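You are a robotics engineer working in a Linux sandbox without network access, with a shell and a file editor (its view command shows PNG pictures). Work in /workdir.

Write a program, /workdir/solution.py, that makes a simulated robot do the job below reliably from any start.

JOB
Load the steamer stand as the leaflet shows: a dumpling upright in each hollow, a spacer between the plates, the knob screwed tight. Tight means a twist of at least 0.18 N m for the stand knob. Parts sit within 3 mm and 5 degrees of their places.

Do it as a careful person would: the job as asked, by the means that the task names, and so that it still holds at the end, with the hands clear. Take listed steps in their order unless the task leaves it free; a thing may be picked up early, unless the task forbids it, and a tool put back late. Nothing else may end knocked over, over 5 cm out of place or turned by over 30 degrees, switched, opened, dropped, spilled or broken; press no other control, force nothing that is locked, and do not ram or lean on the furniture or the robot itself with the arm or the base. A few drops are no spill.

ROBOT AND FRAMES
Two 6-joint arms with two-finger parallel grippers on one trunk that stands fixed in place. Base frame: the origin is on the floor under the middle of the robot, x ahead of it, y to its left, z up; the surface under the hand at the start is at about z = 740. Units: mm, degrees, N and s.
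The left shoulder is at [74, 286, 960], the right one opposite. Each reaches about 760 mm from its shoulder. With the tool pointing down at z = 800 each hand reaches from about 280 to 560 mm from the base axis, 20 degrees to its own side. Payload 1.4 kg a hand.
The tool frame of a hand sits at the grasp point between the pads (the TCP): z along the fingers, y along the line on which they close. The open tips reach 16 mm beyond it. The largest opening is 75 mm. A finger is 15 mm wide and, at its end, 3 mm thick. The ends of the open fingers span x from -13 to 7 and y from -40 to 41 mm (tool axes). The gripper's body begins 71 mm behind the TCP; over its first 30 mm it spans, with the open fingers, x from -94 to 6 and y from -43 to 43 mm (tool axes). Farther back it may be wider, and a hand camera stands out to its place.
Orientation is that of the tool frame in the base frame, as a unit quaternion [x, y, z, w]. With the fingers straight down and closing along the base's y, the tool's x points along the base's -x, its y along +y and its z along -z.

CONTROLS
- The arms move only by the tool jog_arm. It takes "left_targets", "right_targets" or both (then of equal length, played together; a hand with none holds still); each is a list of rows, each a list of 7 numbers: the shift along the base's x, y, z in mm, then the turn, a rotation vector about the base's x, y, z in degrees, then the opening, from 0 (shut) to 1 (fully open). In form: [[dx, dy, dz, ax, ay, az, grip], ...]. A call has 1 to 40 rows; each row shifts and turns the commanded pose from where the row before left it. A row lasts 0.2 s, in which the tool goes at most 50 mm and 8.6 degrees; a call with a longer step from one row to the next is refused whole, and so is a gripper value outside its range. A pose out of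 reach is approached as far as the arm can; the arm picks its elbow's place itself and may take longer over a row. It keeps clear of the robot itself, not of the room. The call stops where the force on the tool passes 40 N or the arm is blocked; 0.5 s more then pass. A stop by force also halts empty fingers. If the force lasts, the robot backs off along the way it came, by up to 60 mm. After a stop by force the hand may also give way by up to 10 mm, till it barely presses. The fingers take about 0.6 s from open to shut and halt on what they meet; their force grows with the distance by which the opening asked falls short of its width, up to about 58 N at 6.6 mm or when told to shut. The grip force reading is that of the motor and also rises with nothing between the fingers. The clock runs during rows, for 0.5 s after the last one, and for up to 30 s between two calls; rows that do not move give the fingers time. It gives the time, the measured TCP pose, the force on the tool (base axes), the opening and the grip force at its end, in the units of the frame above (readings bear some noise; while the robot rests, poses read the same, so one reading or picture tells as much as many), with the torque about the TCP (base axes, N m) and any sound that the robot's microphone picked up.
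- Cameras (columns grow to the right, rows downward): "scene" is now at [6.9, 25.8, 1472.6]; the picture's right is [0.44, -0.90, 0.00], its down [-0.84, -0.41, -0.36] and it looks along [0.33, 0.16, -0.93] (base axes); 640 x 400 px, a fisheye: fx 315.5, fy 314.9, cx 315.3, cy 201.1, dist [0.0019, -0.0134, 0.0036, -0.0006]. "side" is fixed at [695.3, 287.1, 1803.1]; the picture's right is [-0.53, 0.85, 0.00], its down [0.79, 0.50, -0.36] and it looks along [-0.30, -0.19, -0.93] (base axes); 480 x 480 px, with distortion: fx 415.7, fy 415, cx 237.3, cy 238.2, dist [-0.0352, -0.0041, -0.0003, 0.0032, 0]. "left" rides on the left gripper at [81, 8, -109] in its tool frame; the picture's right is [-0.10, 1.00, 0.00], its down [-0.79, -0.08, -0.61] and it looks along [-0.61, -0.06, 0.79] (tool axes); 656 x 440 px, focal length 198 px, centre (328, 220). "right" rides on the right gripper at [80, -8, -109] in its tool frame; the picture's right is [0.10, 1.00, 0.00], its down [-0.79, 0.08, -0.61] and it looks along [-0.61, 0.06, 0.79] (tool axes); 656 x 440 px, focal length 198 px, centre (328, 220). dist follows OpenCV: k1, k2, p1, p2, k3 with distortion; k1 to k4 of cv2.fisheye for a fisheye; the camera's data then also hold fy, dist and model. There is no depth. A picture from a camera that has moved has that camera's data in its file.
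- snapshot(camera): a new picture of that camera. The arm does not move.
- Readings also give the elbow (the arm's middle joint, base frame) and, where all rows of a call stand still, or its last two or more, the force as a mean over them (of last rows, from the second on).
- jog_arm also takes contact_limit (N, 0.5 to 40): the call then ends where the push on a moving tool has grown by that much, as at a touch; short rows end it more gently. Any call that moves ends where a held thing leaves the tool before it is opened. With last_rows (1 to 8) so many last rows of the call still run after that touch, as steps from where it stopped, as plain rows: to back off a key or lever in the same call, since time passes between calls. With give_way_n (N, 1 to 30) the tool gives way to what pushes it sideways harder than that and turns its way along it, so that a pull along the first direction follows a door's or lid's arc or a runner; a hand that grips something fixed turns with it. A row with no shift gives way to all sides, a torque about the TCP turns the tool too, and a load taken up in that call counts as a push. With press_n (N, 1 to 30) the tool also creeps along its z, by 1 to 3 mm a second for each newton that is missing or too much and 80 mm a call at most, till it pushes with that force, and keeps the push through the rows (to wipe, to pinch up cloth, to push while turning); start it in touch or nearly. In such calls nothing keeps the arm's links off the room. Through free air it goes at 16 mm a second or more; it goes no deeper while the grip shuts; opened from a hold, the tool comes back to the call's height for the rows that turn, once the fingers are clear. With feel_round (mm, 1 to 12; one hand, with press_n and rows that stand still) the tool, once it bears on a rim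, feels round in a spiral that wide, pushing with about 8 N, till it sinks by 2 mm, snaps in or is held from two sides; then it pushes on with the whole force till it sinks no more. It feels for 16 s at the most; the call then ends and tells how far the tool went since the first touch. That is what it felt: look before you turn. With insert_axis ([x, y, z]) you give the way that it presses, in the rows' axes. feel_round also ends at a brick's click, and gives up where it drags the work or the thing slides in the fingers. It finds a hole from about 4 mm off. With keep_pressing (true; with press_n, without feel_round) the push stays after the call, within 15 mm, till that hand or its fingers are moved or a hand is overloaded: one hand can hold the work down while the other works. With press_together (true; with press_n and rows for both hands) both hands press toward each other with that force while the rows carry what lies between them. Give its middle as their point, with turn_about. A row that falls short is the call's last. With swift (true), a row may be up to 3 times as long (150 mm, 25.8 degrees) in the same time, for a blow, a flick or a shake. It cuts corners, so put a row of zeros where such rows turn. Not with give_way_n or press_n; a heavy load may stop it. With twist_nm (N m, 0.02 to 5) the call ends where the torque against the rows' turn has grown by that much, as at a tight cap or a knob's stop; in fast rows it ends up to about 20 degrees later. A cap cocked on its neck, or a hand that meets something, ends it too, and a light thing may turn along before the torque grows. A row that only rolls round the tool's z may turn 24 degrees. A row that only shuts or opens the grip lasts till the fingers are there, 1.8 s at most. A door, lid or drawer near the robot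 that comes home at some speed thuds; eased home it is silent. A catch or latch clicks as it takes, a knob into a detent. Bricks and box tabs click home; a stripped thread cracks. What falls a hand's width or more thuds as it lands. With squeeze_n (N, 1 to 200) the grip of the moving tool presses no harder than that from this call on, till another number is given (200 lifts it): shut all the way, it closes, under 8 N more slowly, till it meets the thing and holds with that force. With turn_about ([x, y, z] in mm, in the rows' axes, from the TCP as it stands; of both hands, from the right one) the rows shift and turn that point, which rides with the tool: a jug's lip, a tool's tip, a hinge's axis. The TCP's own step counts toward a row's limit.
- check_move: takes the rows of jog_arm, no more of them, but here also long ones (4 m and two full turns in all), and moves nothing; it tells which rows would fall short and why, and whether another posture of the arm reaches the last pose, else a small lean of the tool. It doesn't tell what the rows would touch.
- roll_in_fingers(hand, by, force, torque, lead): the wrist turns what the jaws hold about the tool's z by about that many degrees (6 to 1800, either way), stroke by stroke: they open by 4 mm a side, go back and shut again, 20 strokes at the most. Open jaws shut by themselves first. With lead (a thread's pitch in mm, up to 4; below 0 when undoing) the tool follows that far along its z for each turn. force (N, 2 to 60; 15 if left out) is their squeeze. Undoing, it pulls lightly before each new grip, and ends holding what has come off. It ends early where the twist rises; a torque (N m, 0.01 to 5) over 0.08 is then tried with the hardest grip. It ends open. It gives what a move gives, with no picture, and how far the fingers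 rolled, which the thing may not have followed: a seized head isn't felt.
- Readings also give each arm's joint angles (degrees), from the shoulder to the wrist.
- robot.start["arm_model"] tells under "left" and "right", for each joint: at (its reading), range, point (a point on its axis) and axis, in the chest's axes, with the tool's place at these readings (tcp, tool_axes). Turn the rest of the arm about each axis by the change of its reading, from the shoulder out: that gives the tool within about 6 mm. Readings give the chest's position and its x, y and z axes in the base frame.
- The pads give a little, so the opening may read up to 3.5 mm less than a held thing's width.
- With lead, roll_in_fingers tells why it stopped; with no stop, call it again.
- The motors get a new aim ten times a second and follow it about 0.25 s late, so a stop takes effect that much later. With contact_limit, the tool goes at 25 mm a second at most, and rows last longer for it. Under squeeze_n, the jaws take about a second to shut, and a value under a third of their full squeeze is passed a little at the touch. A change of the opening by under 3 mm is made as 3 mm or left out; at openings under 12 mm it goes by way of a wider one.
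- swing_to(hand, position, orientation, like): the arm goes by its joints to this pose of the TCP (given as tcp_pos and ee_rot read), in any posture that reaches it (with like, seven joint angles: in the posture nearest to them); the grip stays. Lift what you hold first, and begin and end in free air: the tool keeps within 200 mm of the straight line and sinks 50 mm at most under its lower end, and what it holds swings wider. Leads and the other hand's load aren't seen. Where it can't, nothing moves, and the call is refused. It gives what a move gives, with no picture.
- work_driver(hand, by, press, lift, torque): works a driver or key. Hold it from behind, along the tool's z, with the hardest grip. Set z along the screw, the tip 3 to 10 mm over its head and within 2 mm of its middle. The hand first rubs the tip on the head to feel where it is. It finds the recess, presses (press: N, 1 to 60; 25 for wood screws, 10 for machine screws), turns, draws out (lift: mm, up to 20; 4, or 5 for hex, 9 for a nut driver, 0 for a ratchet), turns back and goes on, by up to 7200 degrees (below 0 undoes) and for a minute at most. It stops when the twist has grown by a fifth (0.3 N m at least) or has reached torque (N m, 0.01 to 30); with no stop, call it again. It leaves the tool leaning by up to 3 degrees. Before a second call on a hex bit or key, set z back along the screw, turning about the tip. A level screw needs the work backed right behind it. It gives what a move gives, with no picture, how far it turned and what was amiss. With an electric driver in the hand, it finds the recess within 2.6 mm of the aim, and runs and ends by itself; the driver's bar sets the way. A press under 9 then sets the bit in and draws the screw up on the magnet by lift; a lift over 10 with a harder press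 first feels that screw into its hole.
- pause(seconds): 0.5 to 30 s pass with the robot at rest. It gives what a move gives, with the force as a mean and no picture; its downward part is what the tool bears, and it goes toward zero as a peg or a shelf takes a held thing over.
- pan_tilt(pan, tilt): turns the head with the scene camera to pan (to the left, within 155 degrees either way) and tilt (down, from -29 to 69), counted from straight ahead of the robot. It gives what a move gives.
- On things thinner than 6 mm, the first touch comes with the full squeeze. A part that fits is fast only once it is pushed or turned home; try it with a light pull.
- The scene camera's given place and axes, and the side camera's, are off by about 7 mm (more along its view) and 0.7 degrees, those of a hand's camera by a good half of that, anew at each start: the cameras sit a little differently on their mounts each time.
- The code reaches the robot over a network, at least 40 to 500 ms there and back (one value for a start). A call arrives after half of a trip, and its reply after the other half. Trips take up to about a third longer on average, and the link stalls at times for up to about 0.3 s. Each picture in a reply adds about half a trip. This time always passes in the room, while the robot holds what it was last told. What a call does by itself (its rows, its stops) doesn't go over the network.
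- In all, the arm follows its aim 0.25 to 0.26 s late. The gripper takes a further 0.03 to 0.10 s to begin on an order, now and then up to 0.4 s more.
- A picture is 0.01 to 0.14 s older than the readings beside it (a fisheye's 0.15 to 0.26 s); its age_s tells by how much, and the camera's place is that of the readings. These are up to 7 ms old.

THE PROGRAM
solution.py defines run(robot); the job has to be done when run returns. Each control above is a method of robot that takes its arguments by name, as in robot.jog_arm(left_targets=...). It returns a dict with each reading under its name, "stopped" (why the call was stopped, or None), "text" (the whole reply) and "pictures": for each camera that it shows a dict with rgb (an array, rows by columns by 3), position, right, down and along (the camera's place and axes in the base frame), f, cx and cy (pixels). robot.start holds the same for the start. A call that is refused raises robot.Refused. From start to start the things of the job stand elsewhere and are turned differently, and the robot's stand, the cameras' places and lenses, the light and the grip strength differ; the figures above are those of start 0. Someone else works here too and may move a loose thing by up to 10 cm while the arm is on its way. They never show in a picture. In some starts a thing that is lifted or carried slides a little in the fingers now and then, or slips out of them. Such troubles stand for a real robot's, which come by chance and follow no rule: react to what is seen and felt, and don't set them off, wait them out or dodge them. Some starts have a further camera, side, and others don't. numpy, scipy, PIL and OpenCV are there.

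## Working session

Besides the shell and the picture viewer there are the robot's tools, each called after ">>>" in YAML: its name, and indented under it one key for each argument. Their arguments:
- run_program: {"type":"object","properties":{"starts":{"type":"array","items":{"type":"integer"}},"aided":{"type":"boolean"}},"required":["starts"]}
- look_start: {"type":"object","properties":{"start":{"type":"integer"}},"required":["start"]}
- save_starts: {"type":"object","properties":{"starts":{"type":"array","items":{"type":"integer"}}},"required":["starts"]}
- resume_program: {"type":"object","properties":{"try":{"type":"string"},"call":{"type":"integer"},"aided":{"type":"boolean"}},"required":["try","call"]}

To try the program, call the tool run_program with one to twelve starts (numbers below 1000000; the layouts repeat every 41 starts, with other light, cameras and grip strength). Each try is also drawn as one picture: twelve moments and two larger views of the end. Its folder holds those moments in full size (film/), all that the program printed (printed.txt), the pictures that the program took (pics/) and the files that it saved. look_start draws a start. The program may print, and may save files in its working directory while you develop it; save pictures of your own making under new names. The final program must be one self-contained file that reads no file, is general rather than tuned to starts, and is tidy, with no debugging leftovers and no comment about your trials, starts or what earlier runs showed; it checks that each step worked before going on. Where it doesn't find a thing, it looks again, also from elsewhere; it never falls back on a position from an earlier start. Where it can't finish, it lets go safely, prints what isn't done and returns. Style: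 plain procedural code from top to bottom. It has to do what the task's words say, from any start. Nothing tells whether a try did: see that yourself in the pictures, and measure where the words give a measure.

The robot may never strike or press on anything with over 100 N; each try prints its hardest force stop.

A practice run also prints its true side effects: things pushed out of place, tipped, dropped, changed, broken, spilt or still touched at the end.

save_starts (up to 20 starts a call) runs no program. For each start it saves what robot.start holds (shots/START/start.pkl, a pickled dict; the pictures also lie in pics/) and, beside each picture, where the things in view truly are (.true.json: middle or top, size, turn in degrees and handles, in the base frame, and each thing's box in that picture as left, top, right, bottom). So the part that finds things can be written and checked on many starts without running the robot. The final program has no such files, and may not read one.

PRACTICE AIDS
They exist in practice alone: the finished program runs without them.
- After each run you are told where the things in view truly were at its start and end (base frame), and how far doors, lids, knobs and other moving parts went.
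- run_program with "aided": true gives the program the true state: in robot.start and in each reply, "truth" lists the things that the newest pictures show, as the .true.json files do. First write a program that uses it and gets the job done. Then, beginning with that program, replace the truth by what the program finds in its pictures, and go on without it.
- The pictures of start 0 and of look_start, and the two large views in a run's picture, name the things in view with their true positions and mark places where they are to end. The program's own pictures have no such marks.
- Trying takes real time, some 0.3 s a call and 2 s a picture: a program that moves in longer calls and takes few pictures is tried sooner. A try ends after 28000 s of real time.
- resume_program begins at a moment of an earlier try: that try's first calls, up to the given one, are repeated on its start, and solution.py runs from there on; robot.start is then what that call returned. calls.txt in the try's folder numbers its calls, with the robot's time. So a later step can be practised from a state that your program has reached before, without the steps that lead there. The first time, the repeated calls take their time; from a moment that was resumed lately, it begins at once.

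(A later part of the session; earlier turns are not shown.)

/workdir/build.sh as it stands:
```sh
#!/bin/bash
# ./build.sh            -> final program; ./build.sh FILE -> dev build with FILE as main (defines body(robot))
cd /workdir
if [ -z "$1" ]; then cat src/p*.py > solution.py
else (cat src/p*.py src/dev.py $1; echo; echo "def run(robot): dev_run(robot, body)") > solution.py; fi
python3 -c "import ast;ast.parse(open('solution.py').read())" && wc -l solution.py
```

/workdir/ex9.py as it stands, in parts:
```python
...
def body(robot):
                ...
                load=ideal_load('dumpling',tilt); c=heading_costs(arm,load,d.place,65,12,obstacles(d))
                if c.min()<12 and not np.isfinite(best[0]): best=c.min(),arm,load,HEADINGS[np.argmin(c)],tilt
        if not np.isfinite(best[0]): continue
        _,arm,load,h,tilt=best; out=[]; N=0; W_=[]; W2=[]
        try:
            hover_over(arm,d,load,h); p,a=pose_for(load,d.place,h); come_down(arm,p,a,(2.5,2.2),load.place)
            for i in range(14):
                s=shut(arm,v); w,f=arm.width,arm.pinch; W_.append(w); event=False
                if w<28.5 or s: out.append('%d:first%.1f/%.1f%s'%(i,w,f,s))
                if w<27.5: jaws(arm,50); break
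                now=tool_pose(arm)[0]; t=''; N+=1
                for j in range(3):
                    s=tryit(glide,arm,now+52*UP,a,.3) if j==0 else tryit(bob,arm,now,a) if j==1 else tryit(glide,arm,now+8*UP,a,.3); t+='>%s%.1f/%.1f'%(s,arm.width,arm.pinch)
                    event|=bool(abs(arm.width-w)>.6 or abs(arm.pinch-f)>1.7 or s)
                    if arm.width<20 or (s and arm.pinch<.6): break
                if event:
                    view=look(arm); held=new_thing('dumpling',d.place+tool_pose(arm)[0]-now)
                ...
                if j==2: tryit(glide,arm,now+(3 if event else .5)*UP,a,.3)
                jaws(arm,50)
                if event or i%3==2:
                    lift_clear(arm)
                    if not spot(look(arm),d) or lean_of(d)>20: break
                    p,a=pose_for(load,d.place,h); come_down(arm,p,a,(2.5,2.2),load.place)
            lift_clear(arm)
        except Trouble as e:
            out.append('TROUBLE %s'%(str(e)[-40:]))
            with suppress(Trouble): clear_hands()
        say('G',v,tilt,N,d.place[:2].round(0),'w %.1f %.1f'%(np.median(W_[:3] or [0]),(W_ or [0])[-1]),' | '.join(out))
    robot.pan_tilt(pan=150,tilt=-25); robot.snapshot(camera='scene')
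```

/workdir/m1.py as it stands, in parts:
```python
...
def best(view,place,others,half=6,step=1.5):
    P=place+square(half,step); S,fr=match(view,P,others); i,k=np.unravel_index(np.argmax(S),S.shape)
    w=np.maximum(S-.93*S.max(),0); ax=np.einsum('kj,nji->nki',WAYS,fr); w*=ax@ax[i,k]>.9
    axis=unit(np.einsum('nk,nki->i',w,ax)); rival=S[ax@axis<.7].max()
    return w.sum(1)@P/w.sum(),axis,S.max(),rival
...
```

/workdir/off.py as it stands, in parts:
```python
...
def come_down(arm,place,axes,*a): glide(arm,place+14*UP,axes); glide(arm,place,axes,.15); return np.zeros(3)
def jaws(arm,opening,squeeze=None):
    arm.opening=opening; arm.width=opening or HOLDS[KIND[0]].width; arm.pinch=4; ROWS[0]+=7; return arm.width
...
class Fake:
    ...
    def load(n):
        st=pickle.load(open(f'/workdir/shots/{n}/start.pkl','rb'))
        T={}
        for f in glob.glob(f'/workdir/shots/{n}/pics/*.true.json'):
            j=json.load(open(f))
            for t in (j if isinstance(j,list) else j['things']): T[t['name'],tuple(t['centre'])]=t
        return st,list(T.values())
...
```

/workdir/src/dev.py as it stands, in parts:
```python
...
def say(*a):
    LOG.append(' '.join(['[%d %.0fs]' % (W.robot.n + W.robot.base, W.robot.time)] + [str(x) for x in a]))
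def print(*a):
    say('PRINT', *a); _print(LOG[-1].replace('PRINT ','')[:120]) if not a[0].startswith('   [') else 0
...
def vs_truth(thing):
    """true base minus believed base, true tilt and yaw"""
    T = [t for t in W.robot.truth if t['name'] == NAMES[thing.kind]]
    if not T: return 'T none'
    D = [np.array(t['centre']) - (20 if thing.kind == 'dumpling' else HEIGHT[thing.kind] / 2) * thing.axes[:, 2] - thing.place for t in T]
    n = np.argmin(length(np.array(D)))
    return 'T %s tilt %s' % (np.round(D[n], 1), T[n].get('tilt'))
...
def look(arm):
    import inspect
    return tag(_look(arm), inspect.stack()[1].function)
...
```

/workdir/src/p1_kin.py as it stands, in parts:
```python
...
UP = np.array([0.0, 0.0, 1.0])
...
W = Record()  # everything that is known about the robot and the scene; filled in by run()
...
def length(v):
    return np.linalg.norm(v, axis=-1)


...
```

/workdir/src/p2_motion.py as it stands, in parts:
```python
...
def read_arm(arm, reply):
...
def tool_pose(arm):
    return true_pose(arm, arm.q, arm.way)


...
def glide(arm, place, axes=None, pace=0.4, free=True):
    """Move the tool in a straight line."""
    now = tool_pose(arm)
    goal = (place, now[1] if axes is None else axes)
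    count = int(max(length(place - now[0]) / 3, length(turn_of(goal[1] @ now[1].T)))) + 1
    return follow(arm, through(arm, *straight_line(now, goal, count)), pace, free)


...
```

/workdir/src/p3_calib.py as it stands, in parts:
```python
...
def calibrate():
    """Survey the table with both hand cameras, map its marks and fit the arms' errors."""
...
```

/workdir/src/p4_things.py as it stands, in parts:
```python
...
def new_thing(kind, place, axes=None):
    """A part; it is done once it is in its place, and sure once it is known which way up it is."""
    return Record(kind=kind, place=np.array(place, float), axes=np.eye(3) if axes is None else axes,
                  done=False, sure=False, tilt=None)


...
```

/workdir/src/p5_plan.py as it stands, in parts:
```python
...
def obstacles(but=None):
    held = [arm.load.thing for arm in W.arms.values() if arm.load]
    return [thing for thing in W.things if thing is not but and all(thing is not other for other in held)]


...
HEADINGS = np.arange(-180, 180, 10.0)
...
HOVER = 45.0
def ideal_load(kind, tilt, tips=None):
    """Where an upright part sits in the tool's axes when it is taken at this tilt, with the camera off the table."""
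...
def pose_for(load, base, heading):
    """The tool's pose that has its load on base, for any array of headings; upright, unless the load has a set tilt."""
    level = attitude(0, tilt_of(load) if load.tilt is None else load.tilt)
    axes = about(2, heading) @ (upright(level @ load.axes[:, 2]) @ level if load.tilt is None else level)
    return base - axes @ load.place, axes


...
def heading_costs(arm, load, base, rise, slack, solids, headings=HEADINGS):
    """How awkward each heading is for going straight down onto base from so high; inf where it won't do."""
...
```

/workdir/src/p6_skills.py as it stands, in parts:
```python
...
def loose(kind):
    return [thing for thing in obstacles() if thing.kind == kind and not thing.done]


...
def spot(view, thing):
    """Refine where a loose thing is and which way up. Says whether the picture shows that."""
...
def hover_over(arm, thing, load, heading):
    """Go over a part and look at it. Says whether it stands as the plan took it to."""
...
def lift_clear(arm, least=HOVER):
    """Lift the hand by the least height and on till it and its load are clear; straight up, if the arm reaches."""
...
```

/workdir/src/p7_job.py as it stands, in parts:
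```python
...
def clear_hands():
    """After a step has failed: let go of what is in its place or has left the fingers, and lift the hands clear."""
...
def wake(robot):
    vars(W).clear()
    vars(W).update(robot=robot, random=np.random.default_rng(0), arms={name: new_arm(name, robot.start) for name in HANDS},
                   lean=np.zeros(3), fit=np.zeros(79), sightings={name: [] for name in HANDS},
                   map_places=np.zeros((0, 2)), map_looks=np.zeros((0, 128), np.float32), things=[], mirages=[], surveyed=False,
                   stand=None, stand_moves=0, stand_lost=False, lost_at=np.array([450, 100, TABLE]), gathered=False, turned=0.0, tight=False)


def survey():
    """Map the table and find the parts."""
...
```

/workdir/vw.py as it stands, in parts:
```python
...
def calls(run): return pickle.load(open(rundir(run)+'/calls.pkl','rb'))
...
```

```bash
cd /workdir && grep -h "G step" runs/030_*/log.txt | cut -c1-260; echo; grep -h " G " runs/026_start{3,7}/log.txt | cut -c1-230 | head -24; d=$(ls -d runs/026_* | head -1); sed -n '/^_run = run/,$p' $d/solution.py | head -12
```

```text
[297 496s] G step r 0 31.3/3.6!! 31.1/0.1! 31.3/0.9 31.3/0.5 31.3/0.3 31.3/0.2 31.3/0.0 31.3/0.1 31.3/0.0 31.3/0.1 31.3/0.1 31.3/0.0
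[634 993s] G step r 0 30.8/3.2!! 29.2/5.7!>31.1>30.8/3.2 29.2/5.9>31.6>31.6/0.0 29.4/1.9>32.4>32.4/0.2 31.6/0.5 31.6/0.7 31.1/0.1 31.3/0.5 31.3/0.8 31.3/0.2 31.6/0.9 31.6/0.3
[928 1448s] G step r 24 30.2/3.7 30.2/3.7 30.0/4.3 30.8/3.3 29.4/5.6>31.3>31.3/2.6 30.0/3.8 30.8/3.6! 29.4/5.1>31.3>31.3/2.6 30.0/3.3 30.8/3.4 28.9/6.1>31.6>31.6/0.0 31.6/0.1
[420 675s] G step r 0 30.6/5.0 30.9/4.5! 30.6/5.1! 30.9/4.5 30.9/4.4!! 32.0/0.1! 32.0/0.1 32.0/0.0 32.0/0.1 32.0/0.0 32.0/0.1 32.0/0.0
[918 1417s] G step r 0 30.3/5.9! 29.2/6.7!>32.3>30.9/2.4 30.6/3.9! 30.6/4.1! 30.9/3.6!! 31.3/0.3! 31.3/0.3 31.3/0.2 31.3/0.2 31.3/0.1 31.3/0.1 31.6/0.0
[1257 1912s] G step r 24 28.9/6.7>30.9>31.3/1.1 30.3/3.7 29.9/4.3 29.6/4.1>31.3>31.3/0.0 31.3/0.0 31.3/0.1 31.3/0.0 31.3/0.1 31.3/0.1 31.3/0.1 31.3/0.0 31.3/0.1
[539 731s] G step r 0 31.0/3.8! 31.0/4.2! 31.0/3.9! 31.4/0.1 31.4/0.0 31.4/0.0 31.4/0.0 31.4/0.1 31.4/0.1 31.4/0.0 31.4/0.1 31.4/0.0
[1037 1361s] G step r 24 31.4/4.1! 31.4/4.2! 31.4/4.0!! 31.4/3.9!! 31.4/4.1! 31.4/3.7!! 31.4/3.1!! 31.0/4.0!! 31.0/4.4!! 31.0/3.8!! 31.4/3.8!! 31.0/3.6!!
[1343 1745s] G step r 24 31.4/4.4!! 31.4/3.8!! 31.4/3.8!! 31.7/3.7!! 31.7/4.3!! TROUBLE 31.7/4.3  hand): the held thing left the too

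[137 257s] G sq2 split0 l 24 30.4/5.2 30.5/5.0 t3.2 31.3/3.3 29.2/3.3 30.1/5.9 31.9/2.8 31.8/3.3 34.3/1.2 32.0/2.7 31.8/3.6 34.3/1.7 32.2/2.7 30.1/5.3 30.5/4.7
[229 396s] G sq1 split0 l 0 33.8/1.1 35.0/0.7 t2.7 34.2/1.6 34.4/0.9 31.6/2.4 33.8/0.8 33.8/0.7 34.1/0.7 34.3/0.6 34.4/1.0 31.7/2.0 31.0/3.0 34.1/1.1 34.2/1.5
[254 442s] G sq1.5 split0 l 35 35.4/1.2 34.8/1.5 t2.7 28.1/1.5
[358 566s] G sq2 split1 l 0 30.5/5.5 31.4/3.3 t0.0 32.0/2.6 30.8/3.6 30.7/3.9 29.8/5.5 30.6/3.8 31.3/2.6 31.9/1.9 30.8/3.3 30.7/3.6 29.8/5.2 30.7/3.6 29.9/4.2
[467 694s] G sq3 split1 l 24 31.6/2.5 30.6/3.8 t0.0 31.4/2.7 28.7/6.0 30.6/3.9 31.4/2.6 29.9/4.3 31.7/2.8 30.7/3.7 31.4/2.3 29.8/4.5 28.9/6.2 30.8/3.2 31.4/3.2
[557 822s] G sq3 split0 l 0 31.7/3.8 31.8/4.0 t2.5 31.3/3.9 32.3/3.4 31.4/4.2 31.7/3.7 33.4/2.5 31.7/3.5 30.4/6.4 31.0/5.1 32.0/3.6 31.4/4.8 31.7/3.5 31.8/3.8
[647 948s] G sq2 split0 l 24 33.4/2.4 34.9/1.7 t2.8 28.8/6.3(28.0/1.0) 29.6/4.7 29.4/4.4 31.1/2.3 30.8/3.5 30.7/3.4 30.5/2.8 31.1/3.1 31.0/3.4 31.4/2.0 31.1/3.1 30.8/2.6
[737 1077s] G sq1 split0 l 45 30.6/3.4 33.8/1.1 t2.7 31.1/1.3 30.5/3.1 32.0/2.1 34.2/1.0 34.3/1.0 31.8/2.4 31.4/3.1 30.4/3.9 31.9/2.1 34.1/1.1 34.2/1.2 30.7/3.3
[802 1173s] G sq1.5 split0 l 35 29.6/5.3 29.8/5.3 t3.2 29.8/4.6 29.9/4.4 30.7/3.7 30.5/3.8 31.2/3.2 31.8/2.8 34.0/1.3 24.5/1.8
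[906 1291s] G sq2 split1 l 24 31.3/3.4 31.1/3.7 t0.0 31.7/2.4 30.6/3.9 30.5/3.6 31.1/2.6 32.8/1.5 30.6/3.7 31.2/2.5 32.8/1.1 30.6/3.2 30.5/3.6 33.0/1.5 31.6/2.7
[1012 1416s] G sq3 split1 l 24 30.5/4.0 30.5/3.3 t0.0 29.2/6.3 31.0/3.3 31.0/3.4 31.4/2.2 30.0/4.4 31.0/3.9 30.8/3.6 30.7/3.4 31.3/2.8 29.2/5.4 31.1/3.7 31.7/2.4
[1104 1544s] G sq3 split0 l 24 31.0/3.8 31.3/4.1 t2.7 32.2/2.8 31.9/3.3 31.8/3.5 31.8/3.4 31.1/4.0 31.9/3.2 31.7/2.3 31.0/4.4 31.7/2.8 31.4/3.7 32.2/2.5 31.0/3.4
[136 233s] G sq1 split0 l 35 30.4/4.7 32.0/2.7 t2.4 34.0/1.1 34.3/0.5 34.3/0.9 30.0/4.4 30.4/3.9 32.0/2.2 30.4/3.8 34.3/0.6 28.7/1.3(32.3/0.9) 30.0/4.0 34.3/1.7 31.7/2.7
[225 349s] G sq1.5 split0 l 24 34.0/1.3 34.3/1.6 t2.6 34.3/0.9 32.0/2.6 34.3/0.9 30.0/4.6 31.7/2.8 31.4/2.6 29.0/5.9 30.0/4.2 31.4/2.6 33.7/1.0 29.7/4.8 24.1/7.0(28.7/10.1)
[335 463s] G sq2 split1 l 0 32.0/3.0 33.3/1.6 t0.0 31.4/3.8 31.4/3.3 31.4/4.1 31.0/4.1 29.7/4.8 29.7/5.7 29.4/5.1 32.0/2.1 30.7/3.1 30.4/3.7 31.4/3.4 31.0/3.8
[445 576s] G sq3 split1 l 45 30.7/3.8 30.7/3.8 t0.0 30.4/4.0 31.4/2.8 31.0/3.4 31.7/2.5 30.4/3.6 31.0/3.1 31.0/3.8 30.7/3.6 30.4/3.4 31.4/3.6 31.0/2.7 30.7/3.9
[535 690s] G sq3 split0 l 35 30.7/4.3 30.7/4.7 t2.6 31.4/3.2 31.7/2.3 30.7/3.9 30.4/3.5 30.4/3.9 31.0/3.0 30.7/3.0 30.7/3.6 30.4/3.8 31.0/2.8 31.7/2.6 31.4/2.4
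[606 784s] G sq2 split0 l 0 34.6/1.4 30.7/5.4 t2.9 33.3/1.6 34.6/1.1 30.7/5.2 30.7/4.8 31.0/5.9 31.7/3.9 33.3/2.4 31.4/4.7 28.1/6.0(27.4/12.4)
[696 899s] G sq1 split0 l 24 34.3/1.5 31.0/3.7 t3.1 35.3/0.9 34.3/1.0 31.0/3.8 34.0/1.3 34.3/0.7 34.3/0.8 31.7/2.2 30.7/3.1 34.0/0.8 30.4/3.2 33.7/1.1 34.0/1.3
[787 1023s] G sq1.5 split0 r 24 30.7/5.3 35.0/1.5 t2.4 30.7/4.7 34.6/0.8 34.3/1.4 34.3/1.4 34.6/1.3 33.0/2.2 34.3/1.9 32.0/3.1 34.3/1.5 34.3/1.1 32.0/2.9 34.3/0.9
[817 1070s] G sq2 split1 l 35 31.7/3.1 31.7/3.0 t0.0 23.1/6.5
[923 1178s] G sq3 split1 l 24 32.0/2.9 29.0/6.0 t0.0 32.0/1.3 30.7/3.5 30.4/4.2 32.0/1.9 31.7/2.4 28.7/6.7 30.7/3.6 30.4/3.5 30.0/4.5 30.7/3.1 30.4/4.3 32.0/2.1
[1012 1296s] G sq3 split0 l 24 31.4/5.0 31.4/4.4 t2.6 31.4/4.0 31.4/4.3 31.4/3.7 31.4/3.9 31.0/3.9 31.0/3.5 31.7/2.5 30.7/4.1 30.7/4.5 31.4/3.0 31.0/3.3 0.0/24.3!(25.4/0.0)
[1077 1380s] G sq2 split0 l 24 34.6/1.2 32.3/3.3 t2.4 30.7/4.8 30.7/5.6 33.3/2.4 30.7/4.4 33.3/2.3 34.6/1.3 34.0/1.3 27.7/6.0
_run = run
VARIANTS=[(3,0),(2,0),(1,0),(1.5,0),(2,1),(3,1)]
def shut(arm,sq,split):
    if split: jaws(arm,0,sq); return
    send(arm,[np.clip(arm.q+trailing(arm,arm.q,0),arm.low+.3,arm.high-.3)])
    arm.opening=0; arm.shut=True; o={} if sq==arm.squeeze else {'squeeze_n':sq}; arm.squeeze=sq
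    t=W.robot.time; send(arm,[arm.aim]*5,**o); arm.took=W.robot.time-t
def body(robot):
    wake(robot); calibrate(); survey(); rng=np.random.default_rng(int(abs(W.stand.place[0])*100)); k=rng.integers(6)
    for n,d in enumerate(sorted(loose('dumpling'),key=lambda d:length(d.place-W.arms['right'].foot))):
        sq,split=VARIANTS[(n+k)%6]; best=(np.inf,)
        for arm in W.arms.values():
```

```bash
cd /workdir && cat > gs2.py <<'E'
"""first call of each soft grip: duration, width and force, by run"""
import sys,pickle,glob,numpy as np
np.set_printoptions(precision=2,suppress=True,linewidth=200)
for run in sorted(sum([glob.glob(f'/workdir/runs/{a}*') for a in sys.argv[1:] if a[0]!='-'],[])):
    try: C=pickle.load(open(run+'/calls.pkl','rb'))
    except Exception: continue
    sq={'left':200,'right':200}; ask={'left':75,'right':75}; t=0; O=[]; lat=[]
    for n,(k,kw,r) in enumerate(C):
        if r=='refused': continue
        dt=r['time']-t if 'time' in r else 0; t=r.get('time',t)
        if k!='jog_arm': continue
        h='left' if 'left_targets' in kw else 'right'; R=np.array(kw[h+'_targets']); a=R[-1,6]*75; sq[h]=kw.get('squeeze_n',sq[h])
        if len(R)==1 and a==ask[h]: lat.append(dt)
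        if a==0 and ask[h]>35 and sq[h]<7 and r[h+'_width']>20: O.append((dt,r[h+'_width'],r[h+'_finger_force']))
        ask[h]=a
    if O: print(run[-11:],'lat %.2f'%np.percentile(lat,20),' '.join('%.1f:%.1f/%.0f'%o for o in O[:14]))
E
python gs2.py 036 040
```

```text
/036_start1 lat 0.90 1.9:32.1/8 1.9:34.6/1 1.7:32.3/6 1.7:32.9/8 2.0:31.7/6 1.9:31.4/6 1.7:32.7/2 1.7:33.2/7 1.9:32.7/9 1.9:31.5/6 1.8:32.7/8 1.9:34.4/1 1.9:31.7/11 1.9:31.7/4
036_start14 lat 0.80 2.1:33.5/9 1.7:32.4/5 1.9:31.1/4 1.6:34.6/2 1.7:32.4/5 1.9:32.9/11 1.8:32.7/10 1.7:34.0/8 1.7:33.2/5 1.9:32.7/10
036_start18 lat 1.10 2.1:31.0/4 2.2:32.0/5 2.1:32.6/11 2.2:32.2/9 1.9:32.0/8 2.2:34.8/2 2.0:34.4/9 2.0:33.6/5 2.1:32.4/6 2.1:32.4/11 2.0:33.2/8 2.1:31.6/6 1.9:34.0/4 2.1:33.6/12
036_start19 lat 0.80 1.5:33.1/11 1.8:33.1/8 1.8:32.0/5 2.1:26.9/12 1.7:32.8/12 1.7:31.2/8 2.6:28.1/13 1.8:31.6/10 1.8:31.2/4 1.7:32.0/8 1.8:32.0/9 1.8:31.2/5 1.7:30.8/5 1.7:32.4/4
/036_start2 lat 0.80 1.8:33.0/8 1.6:33.9/8 1.8:31.4/6 1.7:32.0/9 1.8:32.0/8 1.8:32.0/8 1.6:33.6/10 1.8:30.7/4 1.9:32.3/8 1.8:32.3/3 2.1:30.1/12 1.7:32.6/7 1.6:34.2/1 1.8:32.6/12
036_start21 lat 0.80 1.8:32.8/10 1.8:31.2/4 1.8:32.8/7 1.8:33.0/12 1.8:32.0/7 1.8:32.5/5 1.6:34.6/2 2.4:30.9/6 1.8:31.7/5 1.8:31.7/5 1.8:32.5/5 1.8:31.2/4 1.9:32.5/10
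036_start22 lat 0.90 2.0:30.8/4 1.8:35.0/9 1.7:33.4/3 2.0:31.9/7 1.7:32.7/6 2.0:31.2/4 1.7:33.4/11 1.7:33.8/6 1.9:32.3/8 1.8:32.3/8 1.8:34.2/10 1.9:32.7/8 1.8:34.6/2 1.8:32.7/7
/036_start9 lat 0.72 1.7:31.2/6 1.6:34.6/2 1.7:32.4/13 1.8:31.6/4 1.7:32.8/5 1.6:33.0/2 1.8:32.8/9
040_start41 lat 0.80 1.8:32.2/8 1.8:32.0/4 1.5:34.3/2 1.8:31.8/7
040_start42 lat 1.10 2.2:33.0/8 2.1:31.1/5 2.1:31.9/8 2.1:30.8/4
040_start43 lat 0.90 1.6:34.8/12 1.8:32.1/4 1.9:32.1/9 1.9:31.3/4
040_start55 lat 0.70 1.6:34.4/1 1.8:34.0/12 1.8:32.2/7 1.7:33.2/8 1.9:31.6/2 1.7:31.4/6 1.7:31.3/6 1.8:31.2/4 1.7:32.9/2 2.1:27.2/1 2.7:25.3/10 1.9:27.2/2 1.7:31.2/5 2.2:25.4/6
040_start58 lat 0.80 1.8:30.8/4 1.8:31.5/8 1.7:31.9/6 2.0:31.2/2 1.8:31.2/5 3.0:27.0/18 1.8:31.5/4 2.0:31.9/2
040_start59 lat 0.80 1.8:31.4/4 1.8:32.4/5 2.0:32.0/3 1.8:33.2/8 1.8:31.2/4 1.8:31.6/6 1.7:32.0/3 1.8:33.2/9
040_start60 lat 0.90 1.9:30.8/4 2.0:31.9/9 1.9:32.1/10 1.9:32.6/12 1.9:31.5/8 2.0:33.0/13 1.9:31.0/4 2.5:31.5/2
040_start61 lat 1.10 2.2:32.2/9 2.1:32.2/3 2.4:31.4/5 2.1:31.1/4
040_start62 lat 0.90 1.9:31.6/5 1.6:34.2/2 1.9:31.9/7 1.9:32.2/7 2.0:31.6/7 1.6:34.6/2 1.9:31.6/5 2.4:30.8/8
040_start63 lat 0.80 2.6:29.1/5 1.8:32.5/6 1.6:32.4/6 1.7:34.6/11 1.9:32.3/10 1.8:32.0/9 1.8:32.3/10 1.9:32.4/10 1.8:31.5/5 1.8:32.6/11
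040_start64 lat 1.00 2.0:33.0/12 2.2:32.1/7 2.0:31.5/4 2.0:32.8/6
/040_start9 lat 0.70 2.0:31.6/10 1.5:34.2/1 1.7:32.2/6 1.6:34.4/2
```

```bash
cd /workdir && python - <<'E' 2>&1 | tail -20
import pickle,glob
for f in sorted(glob.glob('runs/0[01]*/calls.pkl'))+sorted(glob.glob('runs/00*/log.pkl')):
    try: C=pickle.load(open(f,'rb'))
    except Exception as e: continue
    try:
        for c in C:
            if c[0]=='check_move': print(f,c[2]); raise SystemExit
    except (KeyError,TypeError): pass
C=pickle.load(open('runs/040_start55/calls.pkl','rb'))
for n in (531,532,533): print(C[n][0],C[n][2]['time'],list(C[n][2].keys()))
E
grep -l check_move runs/*/solution.py | head -3; d=$(ls -d runs/028_* | head -1); sed -n '/^_run = run/,$p' $d/solution.py | head -8; grep -h " G " runs/028_start3/log.txt | cut -c1-250 | head -6; grep -h "first" runs/033_*/log.txt | grep -o "G [PLC] .\{22\}\|[0-9]*:first[^ ]*" | tr '\n' ' '
```

```text
jog_arm 1001.0 ['stopped', 'text', 'time', 'left_tcp_pos', 'left_ee_rot', 'left_contact_force', 'left_torque', 'left_width', 'left_finger_force', 'left_joint angles', 'left_elbow', 'right_tcp_pos', 'right_ee_rot', 'right_contact_force', 'right_torque', 'right_width', 'right_finger_force', 'right_joint angles', 'right_elbow', "right joints allow a turn about the tool's z of", 'chest position', 'chest axes', 'head pan, tilt', 'truth', 'pictures']
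Traceback (most recent call last):
  File "<stdin>", line 10, in <module>
KeyError: 'time'
_run = run
VARIANTS=[(3,50),(3.6,50),(3,48.5),(4.2,50)]
def body(robot):
    wake(robot); calibrate(); survey(); rng=np.random.default_rng(int(abs(W.stand.place[0])*100)); k=rng.integers(6)
    for n,d in enumerate(sorted(loose('dumpling'),key=lambda d:length(d.place-W.arms['right'].foot))):
        sq,op=VARIANTS[(n+k)%4]; best=(np.inf,)
        for arm in sorted(W.arms.values(),key=lambda a:length(a.foot-d.place)):
            for tilt in ([0,12,24,35,45] if n<7 else [24,35,12] if n<10 else [45,35,24,12]):
[193 346s] G sq4.2 open50 r 0 31.9/3.2 31.3/4.0 31.4/3.9>31.4>31.4/3.4 31.1/4.5 31.9/3.6 31.9/3.0>31.9>31.9/3.7 31.3/4.2 31.4/4.3 31.4/4.1>31.4>31.4/3.6 30.4/5.3 31.4/4.3 31.3/3.3>31.3>31.3/3.5 31.3/4.0 30.4/4.6 30.1/5.1>30.1>30.1/5.3 31.1/4.0 31.0/4
[341 570s] G sq3 open50 r 0 33.0/2.2 31.4/3.8 31.6/3.4>31.6>31.6/3.8 31.7/3.5 31.8/3.8 30.4/5.9>30.4>30.4/5.7 31.6/3.4 33.2/2.0 31.4/4.4>31.4>31.4/4.1 32.4/3.2 31.6/3.2 30.4/5.9>30.4>30.4/5.6 31.6/3.7 31.7/3.7 30.5/5.1>30.5>30.5/5.4 32.3/2.7 31.4/3.7
[489 794s] G sq3.6 open50 r 0 31.2/3.3 31.1/4.1 29.6/5.2>29.6>29.6/5.1 30.6/3.7 30.5/3.9 29.3/5.5>29.2>29.3/5.6 29.8/4.4 31.6/1.9 30.5/3.9>30.5>30.5/3.7 29.2/5.7 28.7/5.7 28.6/6.1>28.6>28.6/6.0 30.4/3.0 29.2/4.9 28.8/5.7>28.8>28.8/5.6 28.7/5.9 28.6/6
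[637 1016s] G sq3 open48.5 r 0 32.0/3.3 31.3/4.0 32.2/3.0>32.2>32.2/3.7 32.8/2.6 32.5/3.4 32.3/2.8>32.3>32.3/3.4 32.2/3.0 32.8/3.0 31.2/4.8>31.2>31.2/4.5 30.6/5.1 32.3/3.1 32.2/3.4>32.2>32.2/3.2 32.0/3.6 32.8/2.5 32.4/3.1>32.4>32.4/2.9 31.0/4.2 32.8/
[642 1024s] G sq4.2 open50 r 0 TROUBLE 
[793 1263s] G sq3 open50 l 0 31.0/3.2 31.7/2.3 30.6/3.3>30.6>30.6/3.1 31.3/2.8 29.2/6.3 31.7/2.9>31.7>31.7/2.6 30.6/3.8 31.3/2.7 29.9/5.4>29.9>29.9/4.7 31.6/2.5 30.6/4.3 31.4/3.3>31.4>31.4/3.1 29.9/3.8 30.8/4.0 30.7/3.7>30.7>30.8/3.9 30.7/3.6 30.7/3.
G P 0 11 [ 359. -285.] w 3 11:first25.0/6.4 G C 0 14 [ 371. -219.] w 3 11:first28.4/5.6 G C 0 12 [ 429. -355.] w 3 12:first27.2/0.2 G P 0 0 [448. -45.] w 0.0  0:first0.0/0.1empty G L 0 14 [ 409. -197.] w 2 4:first27.5/4.8 5:first27.9/5.4 6:first27.9/4.7 7:first27.9/4.4 8:first27.9/5.0 10:first27.9/5.0 11:first27.9/4.7 13:first27.9/4.5 G P 0 14 [ 402. -113.] w 3 3:first27.9/5.2 4:first27.9/4.2 5:first27.9/4.2 6:first28.2/5.0 7:first28.2/4.7 8:first28.2/4.8 9:first28.2/4.4 10:first28.2/4.6 11:first28.2/4.3 13:first28.2/5.0 G L 0 14 [ 365. -147.] w 3 11:first28.0/5.7 12:first28.3/4.7 G P 0 5 [307.  47.] w 31.4 5:first25.8/6.9 G L 0 13 [432.  36.] w 31. 13:first24.9/6.1 G P 0 14 [ 430. -161.] w 2 2:first28.1/5.2 G L 0 10 [369.  43.] w 31. 10:first25.5/6.0 G C 0 13 [461. -37.] w 31. 13:first0.0/40.8empty G L 0 14 [ 418. -251.] w 3 7:first28.3/4.6 9:first28.3/4.7 11:first28.3/5.1 G L 0 12 [ 404. -118.] w 3 12:first25.1/6.1 
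```

```bash
cd /workdir
cat > ex12.py <<'E'
def raw(arm,openings,sq=None):
    o={} if sq in (None,arm.squeeze) else {'squeeze_n':sq}; arm.squeeze=sq or arm.squeeze; arm.opening=openings[-1]
    r=W.robot.jog_arm(**{arm.name+'_targets':[[0]*6+[w/75] for w in openings]},**o); read_arm(arm,r)
    if r['stopped']: arm.aim=arm.q.copy()
    return '!' if r['stopped'] else ''
def shut(arm,v):
    if v[0]=='A': jaws(arm,0,float(v[1:])); return ''
    w=float(v[1:]); s=''
    if v[0]=='P': s+=raw(arm,[w+6.1,w+3.05],200)
    s+=raw(arm,[w],200)
    return s
VARIANTS=['A3','P33.3','Q33.3','A4','P32.3','Q34.3']
def body(robot):
    wake(robot); calibrate(); survey(); rng=np.random.default_rng(int(abs(W.stand.place[0])*100)); k=rng.integers(6)
    a=W.arms['left']
    for call in (lambda:robot.check_move(left_targets=[[0]*6+[1]]),lambda:robot.pan_tilt(pan=10,tilt=55),lambda:robot.pan_tilt(pan=10,tilt=55)):
        r=call(); say('POLL',r.get('time'),r.get('left_width'))
    for n,d in enumerate(sorted(loose('dumpling'),key=lambda d:length(d.place-W.arms['right'].foot))):
        v=VARIANTS[(n+k)%6]; best=(np.inf,)
        for arm in sorted(W.arms.values(),key=lambda a:length(a.foot-d.place)):
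            for tilt in ([0,12,24,35,45] if n<8 else [24,35,12]):
                load=ideal_load('dumpling',tilt); c=heading_costs(arm,load,d.place,HOVER,12,obstacles(d))
                if c.min()<12 and not np.isfinite(best[0]): best=c.min(),arm,load,HEADINGS[np.argmin(c)],tilt
        if not np.isfinite(best[0]): continue
        _,arm,load,h,tilt=best; out=[]; Z=[]
        try:
            hover_over(arm,d,load,h); p,a=pose_for(load,d.place,h); come_down(arm,p,a,(2.5,2.2),load.place)
            for i in range(32):
                raw(arm,[50],200 if v[0]!='A' else None) if i==0 else 0
                t=W.robot.time; s=shut(arm,v); w,f=arm.width,arm.pinch; Z.append(w+f); out.append('%.1f/%.1f%s'%(w,f,s))
                if i%8==5 and f>.5:
                    now=tool_pose(arm)[0]
                    for up,pace in ((30,.6),(.5,.3)):
                        try: glide(arm,now+up*UP,a,pace)
                        except Trouble: out[-1]+='>STOP'
                        out[-1]+='>%.1f/%.1f'%(arm.width,arm.pinch)
                        if up>1 and i==5: look(arm); out[-1]+=vs_truth(new_thing('dumpling',d.place+tool_pose(arm)[0]-now)).replace(' ',',')
                raw(arm,[50]); arm.shut=False
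                if w<27 or (i>0 and max(Z[-2:])<max(Z)-2.5) or (i>0 and f<.3 and Z[-2]<w+.3): break
                if i%8==7 and i<31: lift_clear(arm); spot(look(arm),d); p,a=pose_for(load,d.place,h); come_down(arm,p,a,(2.5,2.2),load.place)
                elif i%2: glide(arm,p+(-1)**(i//2)*rng.uniform(0,2.0)*a[:,1]+rng.uniform(-1,1.5)*UP,a,.3)
            lift_clear(arm); spot(look(arm),d)
        except Trouble as e:
            out.append('TROUBLE %s'%(str(e)[-40:]))
            with suppress(Trouble): clear_hands()
        say('G',v,arm.name[0],tilt,d.place[:2].round(0),len(Z),' '.join(out))
_print0=_print
def _print(s):
    if 'real' in s or 'Trace' in s or 'Error' in s: _print0(s)
E
./build.sh ex12.py
```

```text
2614 solution.py
```

>>> run_program:
  starts: [19,55,58,22,63,60]
  aided: true

```text
start 19: the program ran to its end; ended at 905 s after 680 calls; force stops 0; side effects: steam dumpling broken; steam dumpling broken; steam dumpling broken; steam dumpling broken; steam dumpling broken; steam dumpling broken; picture: runs/041_start19/film.png
truly, at the start (base frame, mm): steamer stand middle [502.0, 147.0, 824.0], turned -83.0 degrees; steamer plate middle [396.0, 315.0, 754.0], turned -90.0 degrees; rice dumpling middle [345.0, 10.0, 764.0], turned -90.0 degrees; rice dumpling middle [345.0, -58.0, 764.0], turned -53.0 degrees; rice dumpling middle [345.0, -126.0, 764.0], turned -16.0 degrees; rice dumpling middle [344.0, -194.0, 764.0], turned 21.0 degrees; brass spacer middle [619.0, 28.0, 752.0], turned -126.0 degrees; steamer plate middle [396.0, 515.0, 754.0], turned -70.0 degrees; rice dumpling middle [413.0, 9.0, 764.0], turned -53.0 degrees; rice dumpling middle [413.0, -59.0, 764.0], turned -16.0 degrees; rice dumpling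 middle [413.0, -127.0, 764.0], turned 21.0 degrees; rice dumpling middle [412.0, -195.0, 764.0], turned 58.0 degrees; brass spacer middle [565.0, -110.0, 752.0], turned 96.0 degrees; steamer plate middle [609.0, 412.0, 754.0], turned -55.0 degrees; rice dumpling middle [481.0, 9.0, 764.0], turned -16.0 degrees; rice dumpling middle [481.0, -59.0, 764.0], turned 21.0 degrees
truly, at the end (base frame, mm): steamer stand middle [502.0, 147.0, 824.0], turned -83.0 degrees; steamer plate middle [396.0, 315.0, 754.0], turned -90.0 degrees; rice dumpling middle [346.0, 14.0, 764.0], turned -89.0 degrees; rice dumpling middle [345.0, -58.0, 764.0], turned -52.0 degrees; rice dumpling middle [343.0, -124.0, 764.0], turned -8.0 degrees; rice dumpling middle [345.0, -195.0, 764.0], turned 20.0 degrees; brass spacer middle [619.0, 28.0, 752.0], turned -126.0 degrees; steamer plate middle [396.0, 515.0, 754.0], turned -70.0 degrees; rice dumpling middle [419.0, 25.0, 764.0], turned -52.0 degrees; rice dumpling middle [406.0, -63.0, 764.0], turned -11.0 degrees; rice dumpling middle [414.0, -128.0, 764.0], turned 23.0 degrees; rice dumpling middle [412.0, -193.0, 764.0], turned 61.0 degrees; brass spacer middle [565.0, -110.0, 752.0], turned 96.0 degrees; steamer plate middle [609.0, 412.0, 754.0], turned -55.0 degrees; rice dumpling middle [475.0, 6.0, 764.0], turned -29.0 degrees; rice dumpling middle [480.0, -59.0, 764.0], turned 20.0 degrees
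real 581 cpu 45

start 55: the program ran to its end; ended at 1258 s after 1036 calls; force stops 0; side effects: steam dumpling broken; steam dumpling broken; steam dumpling broken; steam dumpling broken; picture: runs/041_start55/film.png
truly, at the start (base frame, mm): steamer stand middle [606.0, 183.0, 824.0], turned -116.0 degrees; steamer plate middle [446.0, 365.0, 754.0], turned -90.0 degrees; rice dumpling middle [414.0, -33.0, 764.0], turned -96.0 degrees; rice dumpling middle [407.0, -101.0, 764.0], turned -59.0 degrees; rice dumpling middle [400.0, -169.0, 764.0], turned -22.0 degrees; rice dumpling middle [393.0, -236.0, 764.0], turned 15.0 degrees; brass spacer middle [575.0, 42.0, 752.0], turned -100.0 degrees; steamer plate middle [446.0, 565.0, 754.0], turned -70.0 degrees; rice dumpling middle [482.0, -41.0, 764.0], turned -59.0 degrees; rice dumpling middle [475.0, -108.0, 764.0], turned -22.0 degrees; rice dumpling middle [467.0, -176.0, 764.0], turned 15.0 degrees; rice dumpling middle [460.0, -244.0, 764.0], turned 52.0 degrees; brass spacer middle [697.0, 22.0, 752.0], turned -54.0 degrees; steamer plate middle [620.0, 462.0, 754.0], turned -52.0 degrees; rice dumpling middle [550.0, -48.0, 764.0], turned -22.0 degrees; rice dumpling middle [542.0, -116.0, 764.0], turned 15.0 degrees
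truly, at the end (base frame, mm): steamer stand middle [606.0, 183.0, 824.0], turned -116.0 degrees; steamer plate middle [446.0, 365.0, 754.0], turned -90.0 degrees; rice dumpling middle [414.0, -33.0, 764.0], turned -98.0 degrees; rice dumpling middle [423.0, -127.0, 764.0], turned -61.0 degrees; rice dumpling middle [396.0, -167.0, 764.0], turned -21.0 degrees; rice dumpling middle [384.0, -232.0, 764.0], turned 27.0 degrees; brass spacer middle [575.0, 42.0, 752.0], turned -100.0 degrees; steamer plate middle [446.0, 565.0, 754.0], turned -70.0 degrees; rice dumpling middle [478.0, -44.0, 764.0], turned -60.0 degrees; rice dumpling middle [473.0, -108.0, 764.0], turned -17.0 degrees; rice dumpling middle [464.0, -178.0, 764.0], turned 15.0 degrees; rice dumpling middle [460.0, -244.0, 764.0], turned 50.0 degrees; brass spacer middle [697.0, 22.0, 752.0], turned -54.0 degrees; steamer plate middle [620.0, 462.0, 754.0], turned -52.0 degrees; rice dumpling middle [550.0, -47.0, 764.0], turned -24.0 degrees; rice dumpling middle [540.0, -116.0, 764.0], turned 11.0 degrees
real 790 cpu 50

start 58: the program ran to its end; ended at 1249 s after 1006 calls; force stops 0; side effects: steam dumpling broken; steam dumpling broken; steam dumpling broken; steam dumpling broken; steam dumpling broken; steam dumpling broken; picture: runs/041_start58/film.png
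truly, at the start (base frame, mm): steamer stand middle [475.0, 164.0, 824.0], turned -132.0 degrees; steamer plate middle [291.0, 359.0, 754.0], turned -90.0 degrees; rice dumpling middle [265.0, -10.0, 764.0], turned -96.0 degrees; rice dumpling middle [258.0, -78.0, 764.0], turned -59.0 degrees; rice dumpling middle [250.0, -146.0, 764.0], turned -22.0 degrees; rice dumpling middle [243.0, -213.0, 764.0], turned 15.0 degrees; brass spacer middle [507.0, 36.0, 752.0], turned -76.0 degrees; steamer plate middle [304.0, 577.0, 754.0], turned -75.0 degrees; rice dumpling middle [332.0, -18.0, 764.0], turned -59.0 degrees; rice dumpling middle [325.0, -85.0, 764.0], turned -22.0 degrees; rice dumpling middle [318.0, -153.0, 764.0], turned 15.0 degrees; rice dumpling middle [311.0, -220.0, 764.0], turned 52.0 degrees; brass spacer middle [614.0, -37.0, 752.0], turned -88.0 degrees; steamer plate middle [497.0, 412.0, 754.0], turned -43.0 degrees; rice dumpling middle [400.0, -25.0, 764.0], turned -22.0 degrees; rice dumpling middle [393.0, -92.0, 764.0], turned 15.0 degrees
truly, at the end (base frame, mm): steamer stand middle [475.0, 164.0, 824.0], turned -132.0 degrees; steamer plate middle [291.0, 359.0, 754.0], turned -90.0 degrees; rice dumpling middle [261.0, -7.0, 764.0], turned -94.0 degrees; rice dumpling middle [257.0, -76.0, 764.0], turned -67.0 degrees; rice dumpling middle [253.0, -144.0, 764.0], turned -24.0 degrees; rice dumpling middle [235.0, -215.0, 764.0], turned 14.0 degrees; brass spacer middle [507.0, 36.0, 752.0], turned -76.0 degrees; steamer plate middle [304.0, 577.0, 754.0], turned -75.0 degrees; rice dumpling middle [324.0, -20.0, 764.0], turned -59.0 degrees; rice dumpling middle [322.0, -80.0, 764.0], turned -26.0 degrees; rice dumpling middle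 [316.0, -149.0, 764.0], turned 29.0 degrees; rice dumpling middle [311.0, -220.0, 764.0], turned 50.0 degrees; brass spacer middle [614.0, -37.0, 752.0], turned -88.0 degrees; steamer plate middle [497.0, 412.0, 754.0], turned -43.0 degrees; rice dumpling middle [386.0, -51.0, 764.0], turned -18.0 degrees; rice dumpling middle [389.0, -93.0, 764.0], turned 10.0 degrees
real 802 cpu 50

start 22: the program ran to its end; ended at 1285 s after 844 calls; force stops 0; side effects: steam dumpling broken; steam dumpling broken; steam dumpling broken; steam dumpling broken; picture: runs/041_start22/film.png
truly, at the start (base frame, mm): steamer stand middle [434.0, 151.0, 824.0], turned -24.0 degrees; steamer plate middle [360.0, 350.0, 754.0], turned -84.0 degrees; rice dumpling middle [309.0, 3.0, 764.0], turned -88.0 degrees; rice dumpling middle [311.0, -65.0, 764.0], turned -51.0 degrees; rice dumpling middle [313.0, -133.0, 764.0], turned -14.0 degrees; rice dumpling middle [315.0, -201.0, 764.0], turned 23.0 degrees; brass spacer middle [633.0, 116.0, 752.0], turned -76.0 degrees; steamer plate middle [350.0, 610.0, 754.0], turned -67.0 degrees; rice dumpling middle [377.0, 5.0, 764.0], turned -51.0 degrees; rice dumpling middle [379.0, -63.0, 764.0], turned -14.0 degrees; rice dumpling middle [381.0, -131.0, 764.0], turned 23.0 degrees; rice dumpling middle [383.0, -199.0, 764.0], turned 60.0 degrees; brass spacer middle [539.0, 7.0, 752.0], turned -150.0 degrees; steamer plate middle [518.0, 465.0, 754.0], turned -50.0 degrees; rice dumpling middle [445.0, 7.0, 764.0], turned -14.0 degrees; rice dumpling middle [447.0, -61.0, 764.0], turned 23.0 degrees
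truly, at the end (base frame, mm): steamer stand middle [339.0, 140.0, 824.0], turned -26.0 degrees; steamer plate middle [360.0, 350.0, 754.0], turned -84.0 degrees; rice dumpling middle [313.0, 4.0, 764.0], turned -86.0 degrees; rice dumpling middle [307.0, -66.0, 764.0], turned -48.0 degrees; rice dumpling middle [314.0, -135.0, 764.0], turned -11.0 degrees; rice dumpling middle [308.0, -199.0, 764.0], turned 25.0 degrees; brass spacer middle [633.0, 116.0, 752.0], turned -76.0 degrees; steamer plate middle [350.0, 610.0, 754.0], turned -67.0 degrees; rice dumpling middle [378.0, 6.0, 764.0], turned -49.0 degrees; rice dumpling middle [367.0, -81.0, 764.0], turned -22.0 degrees; rice dumpling middle [377.0, -131.0, 764.0], turned 30.0 degrees; rice dumpling middle [382.0, -199.0, 764.0], turned 60.0 degrees; brass spacer middle [539.0, 7.0, 752.0], turned -150.0 degrees; steamer plate middle [518.0, 465.0, 754.0], turned -50.0 degrees; rice dumpling middle [442.0, 0.0, 764.0], turned -20.0 degrees; rice dumpling middle [445.0, -59.0, 764.0], turned 24.0 degrees
real 765 cpu 49

start 63: the program ran to its end; ended at 1422 s after 1070 calls; force stops 0; side effects: steam dumpling broken; steam dumpling broken; steam dumpling broken; steam dumpling broken; steam dumpling broken; picture: runs/041_start63/film.png
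truly, at the start (base frame, mm): steamer stand middle [434.0, 151.0, 824.0], turned -24.0 degrees; steamer plate middle [360.0, 350.0, 754.0], turned -84.0 degrees; rice dumpling middle [309.0, 3.0, 764.0], turned -88.0 degrees; rice dumpling middle [311.0, -65.0, 764.0], turned -51.0 degrees; rice dumpling middle [313.0, -133.0, 764.0], turned -14.0 degrees; rice dumpling middle [315.0, -201.0, 764.0], turned 23.0 degrees; brass spacer middle [633.0, 116.0, 752.0], turned -76.0 degrees; steamer plate middle [350.0, 610.0, 754.0], turned -67.0 degrees; rice dumpling middle [377.0, 5.0, 764.0], turned -51.0 degrees; rice dumpling middle [379.0, -63.0, 764.0], turned -14.0 degrees; rice dumpling middle [381.0, -131.0, 764.0], turned 23.0 degrees; rice dumpling middle [383.0, -199.0, 764.0], turned 60.0 degrees; brass spacer middle [539.0, 7.0, 752.0], turned -150.0 degrees; steamer plate middle [518.0, 465.0, 754.0], turned -50.0 degrees; rice dumpling middle [445.0, 7.0, 764.0], turned -14.0 degrees; rice dumpling middle [447.0, -61.0, 764.0], turned 23.0 degrees
truly, at the end (base frame, mm): steamer stand middle [434.0, 151.0, 824.0], turned -24.0 degrees; steamer plate middle [360.0, 350.0, 754.0], turned -84.0 degrees; rice dumpling middle [307.0, 9.0, 764.0], turned -86.0 degrees; rice dumpling middle [309.0, -63.0, 764.0], turned -48.0 degrees; rice dumpling middle [313.0, -132.0, 764.0], turned -14.0 degrees; rice dumpling middle [311.0, -201.0, 764.0], turned 26.0 degrees; brass spacer middle [633.0, 116.0, 752.0], turned -76.0 degrees; steamer plate middle [350.0, 610.0, 754.0], turned -67.0 degrees; rice dumpling middle [377.0, 18.0, 764.0], turned -60.0 degrees; rice dumpling middle [382.0, -63.0, 764.0], turned -18.0 degrees; rice dumpling middle [381.0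, -131.0, 764.0], turned 30.0 degrees; rice dumpling middle [383.0, -199.0, 764.0], turned 60.0 degrees; brass spacer middle [539.0, 7.0, 752.0], turned -150.0 degrees; steamer plate middle [518.0, 465.0, 754.0], turned -50.0 degrees; rice dumpling middle [454.0, 2.0, 764.0], turned -20.0 degrees; rice dumpling middle [448.0, -62.0, 764.0], turned 24.0 degrees
real 879 cpu 56

start 60: the program ran to its end; ended at 1306 s after 897 calls; force stops 0; side effects: steam dumpling broken; steam dumpling broken; steam dumpling broken; steam dumpling broken; steam dumpling broken; steam dumpling broken; picture: runs/041_start60/film.png
truly, at the start (base frame, mm): steamer stand middle [502.0, 147.0, 824.0], turned -83.0 degrees; steamer plate middle [396.0, 315.0, 754.0], turned -90.0 degrees; rice dumpling middle [345.0, 10.0, 764.0], turned -90.0 degrees; rice dumpling middle [345.0, -58.0, 764.0], turned -53.0 degrees; rice dumpling middle [345.0, -126.0, 764.0], turned -16.0 degrees; rice dumpling middle [344.0, -194.0, 764.0], turned 21.0 degrees; brass spacer middle [619.0, 28.0, 752.0], turned -126.0 degrees; steamer plate middle [396.0, 515.0, 754.0], turned -70.0 degrees; rice dumpling middle [413.0, 9.0, 764.0], turned -53.0 degrees; rice dumpling middle [413.0, -59.0, 764.0], turned -16.0 degrees; rice dumpling middle [413.0, -127.0, 764.0], turned 21.0 degrees; rice dumpling middle [412.0, -195.0, 764.0], turned 58.0 degrees; brass spacer middle [565.0, -110.0, 752.0], turned 96.0 degrees; steamer plate middle [609.0, 412.0, 754.0], turned -55.0 degrees; rice dumpling middle [481.0, 9.0, 764.0], turned -16.0 degrees; rice dumpling middle [481.0, -59.0, 764.0], turned 21.0 degrees
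truly, at the end (base frame, mm): steamer stand middle [502.0, 147.0, 824.0], turned -83.0 degrees; steamer plate middle [396.0, 315.0, 754.0], turned -90.0 degrees; rice dumpling middle [339.0, 16.0, 764.0], turned -104.0 degrees; rice dumpling middle [347.0, -61.0, 764.0], turned -51.0 degrees; rice dumpling middle [343.0, -127.0, 764.0], turned -16.0 degrees; rice dumpling middle [345.0, -195.0, 764.0], turned 21.0 degrees; brass spacer middle [619.0, 28.0, 752.0], turned -126.0 degrees; steamer plate middle [396.0, 515.0, 754.0], turned -70.0 degrees; rice dumpling middle [411.0, 9.0, 764.0], turned -53.0 degrees; rice dumpling middle [412.0, -59.0, 764.0], turned -14.0 degrees; rice dumpling middle [412.0, -126.0, 764.0], turned 22.0 degrees; rice dumpling middle [412.0, -195.0, 764.0], turned 60.0 degrees; brass spacer middle [565.0, -110.0, 752.0], turned 96.0 degrees; steamer plate middle [609.0, 412.0, 754.0], turned -55.0 degrees; rice dumpling middle [488.0, 17.0, 764.0], turned -17.0 degrees; rice dumpling middle [481.0, -56.0, 764.0], turned 19.0 degrees
real 756 cpu 49
```

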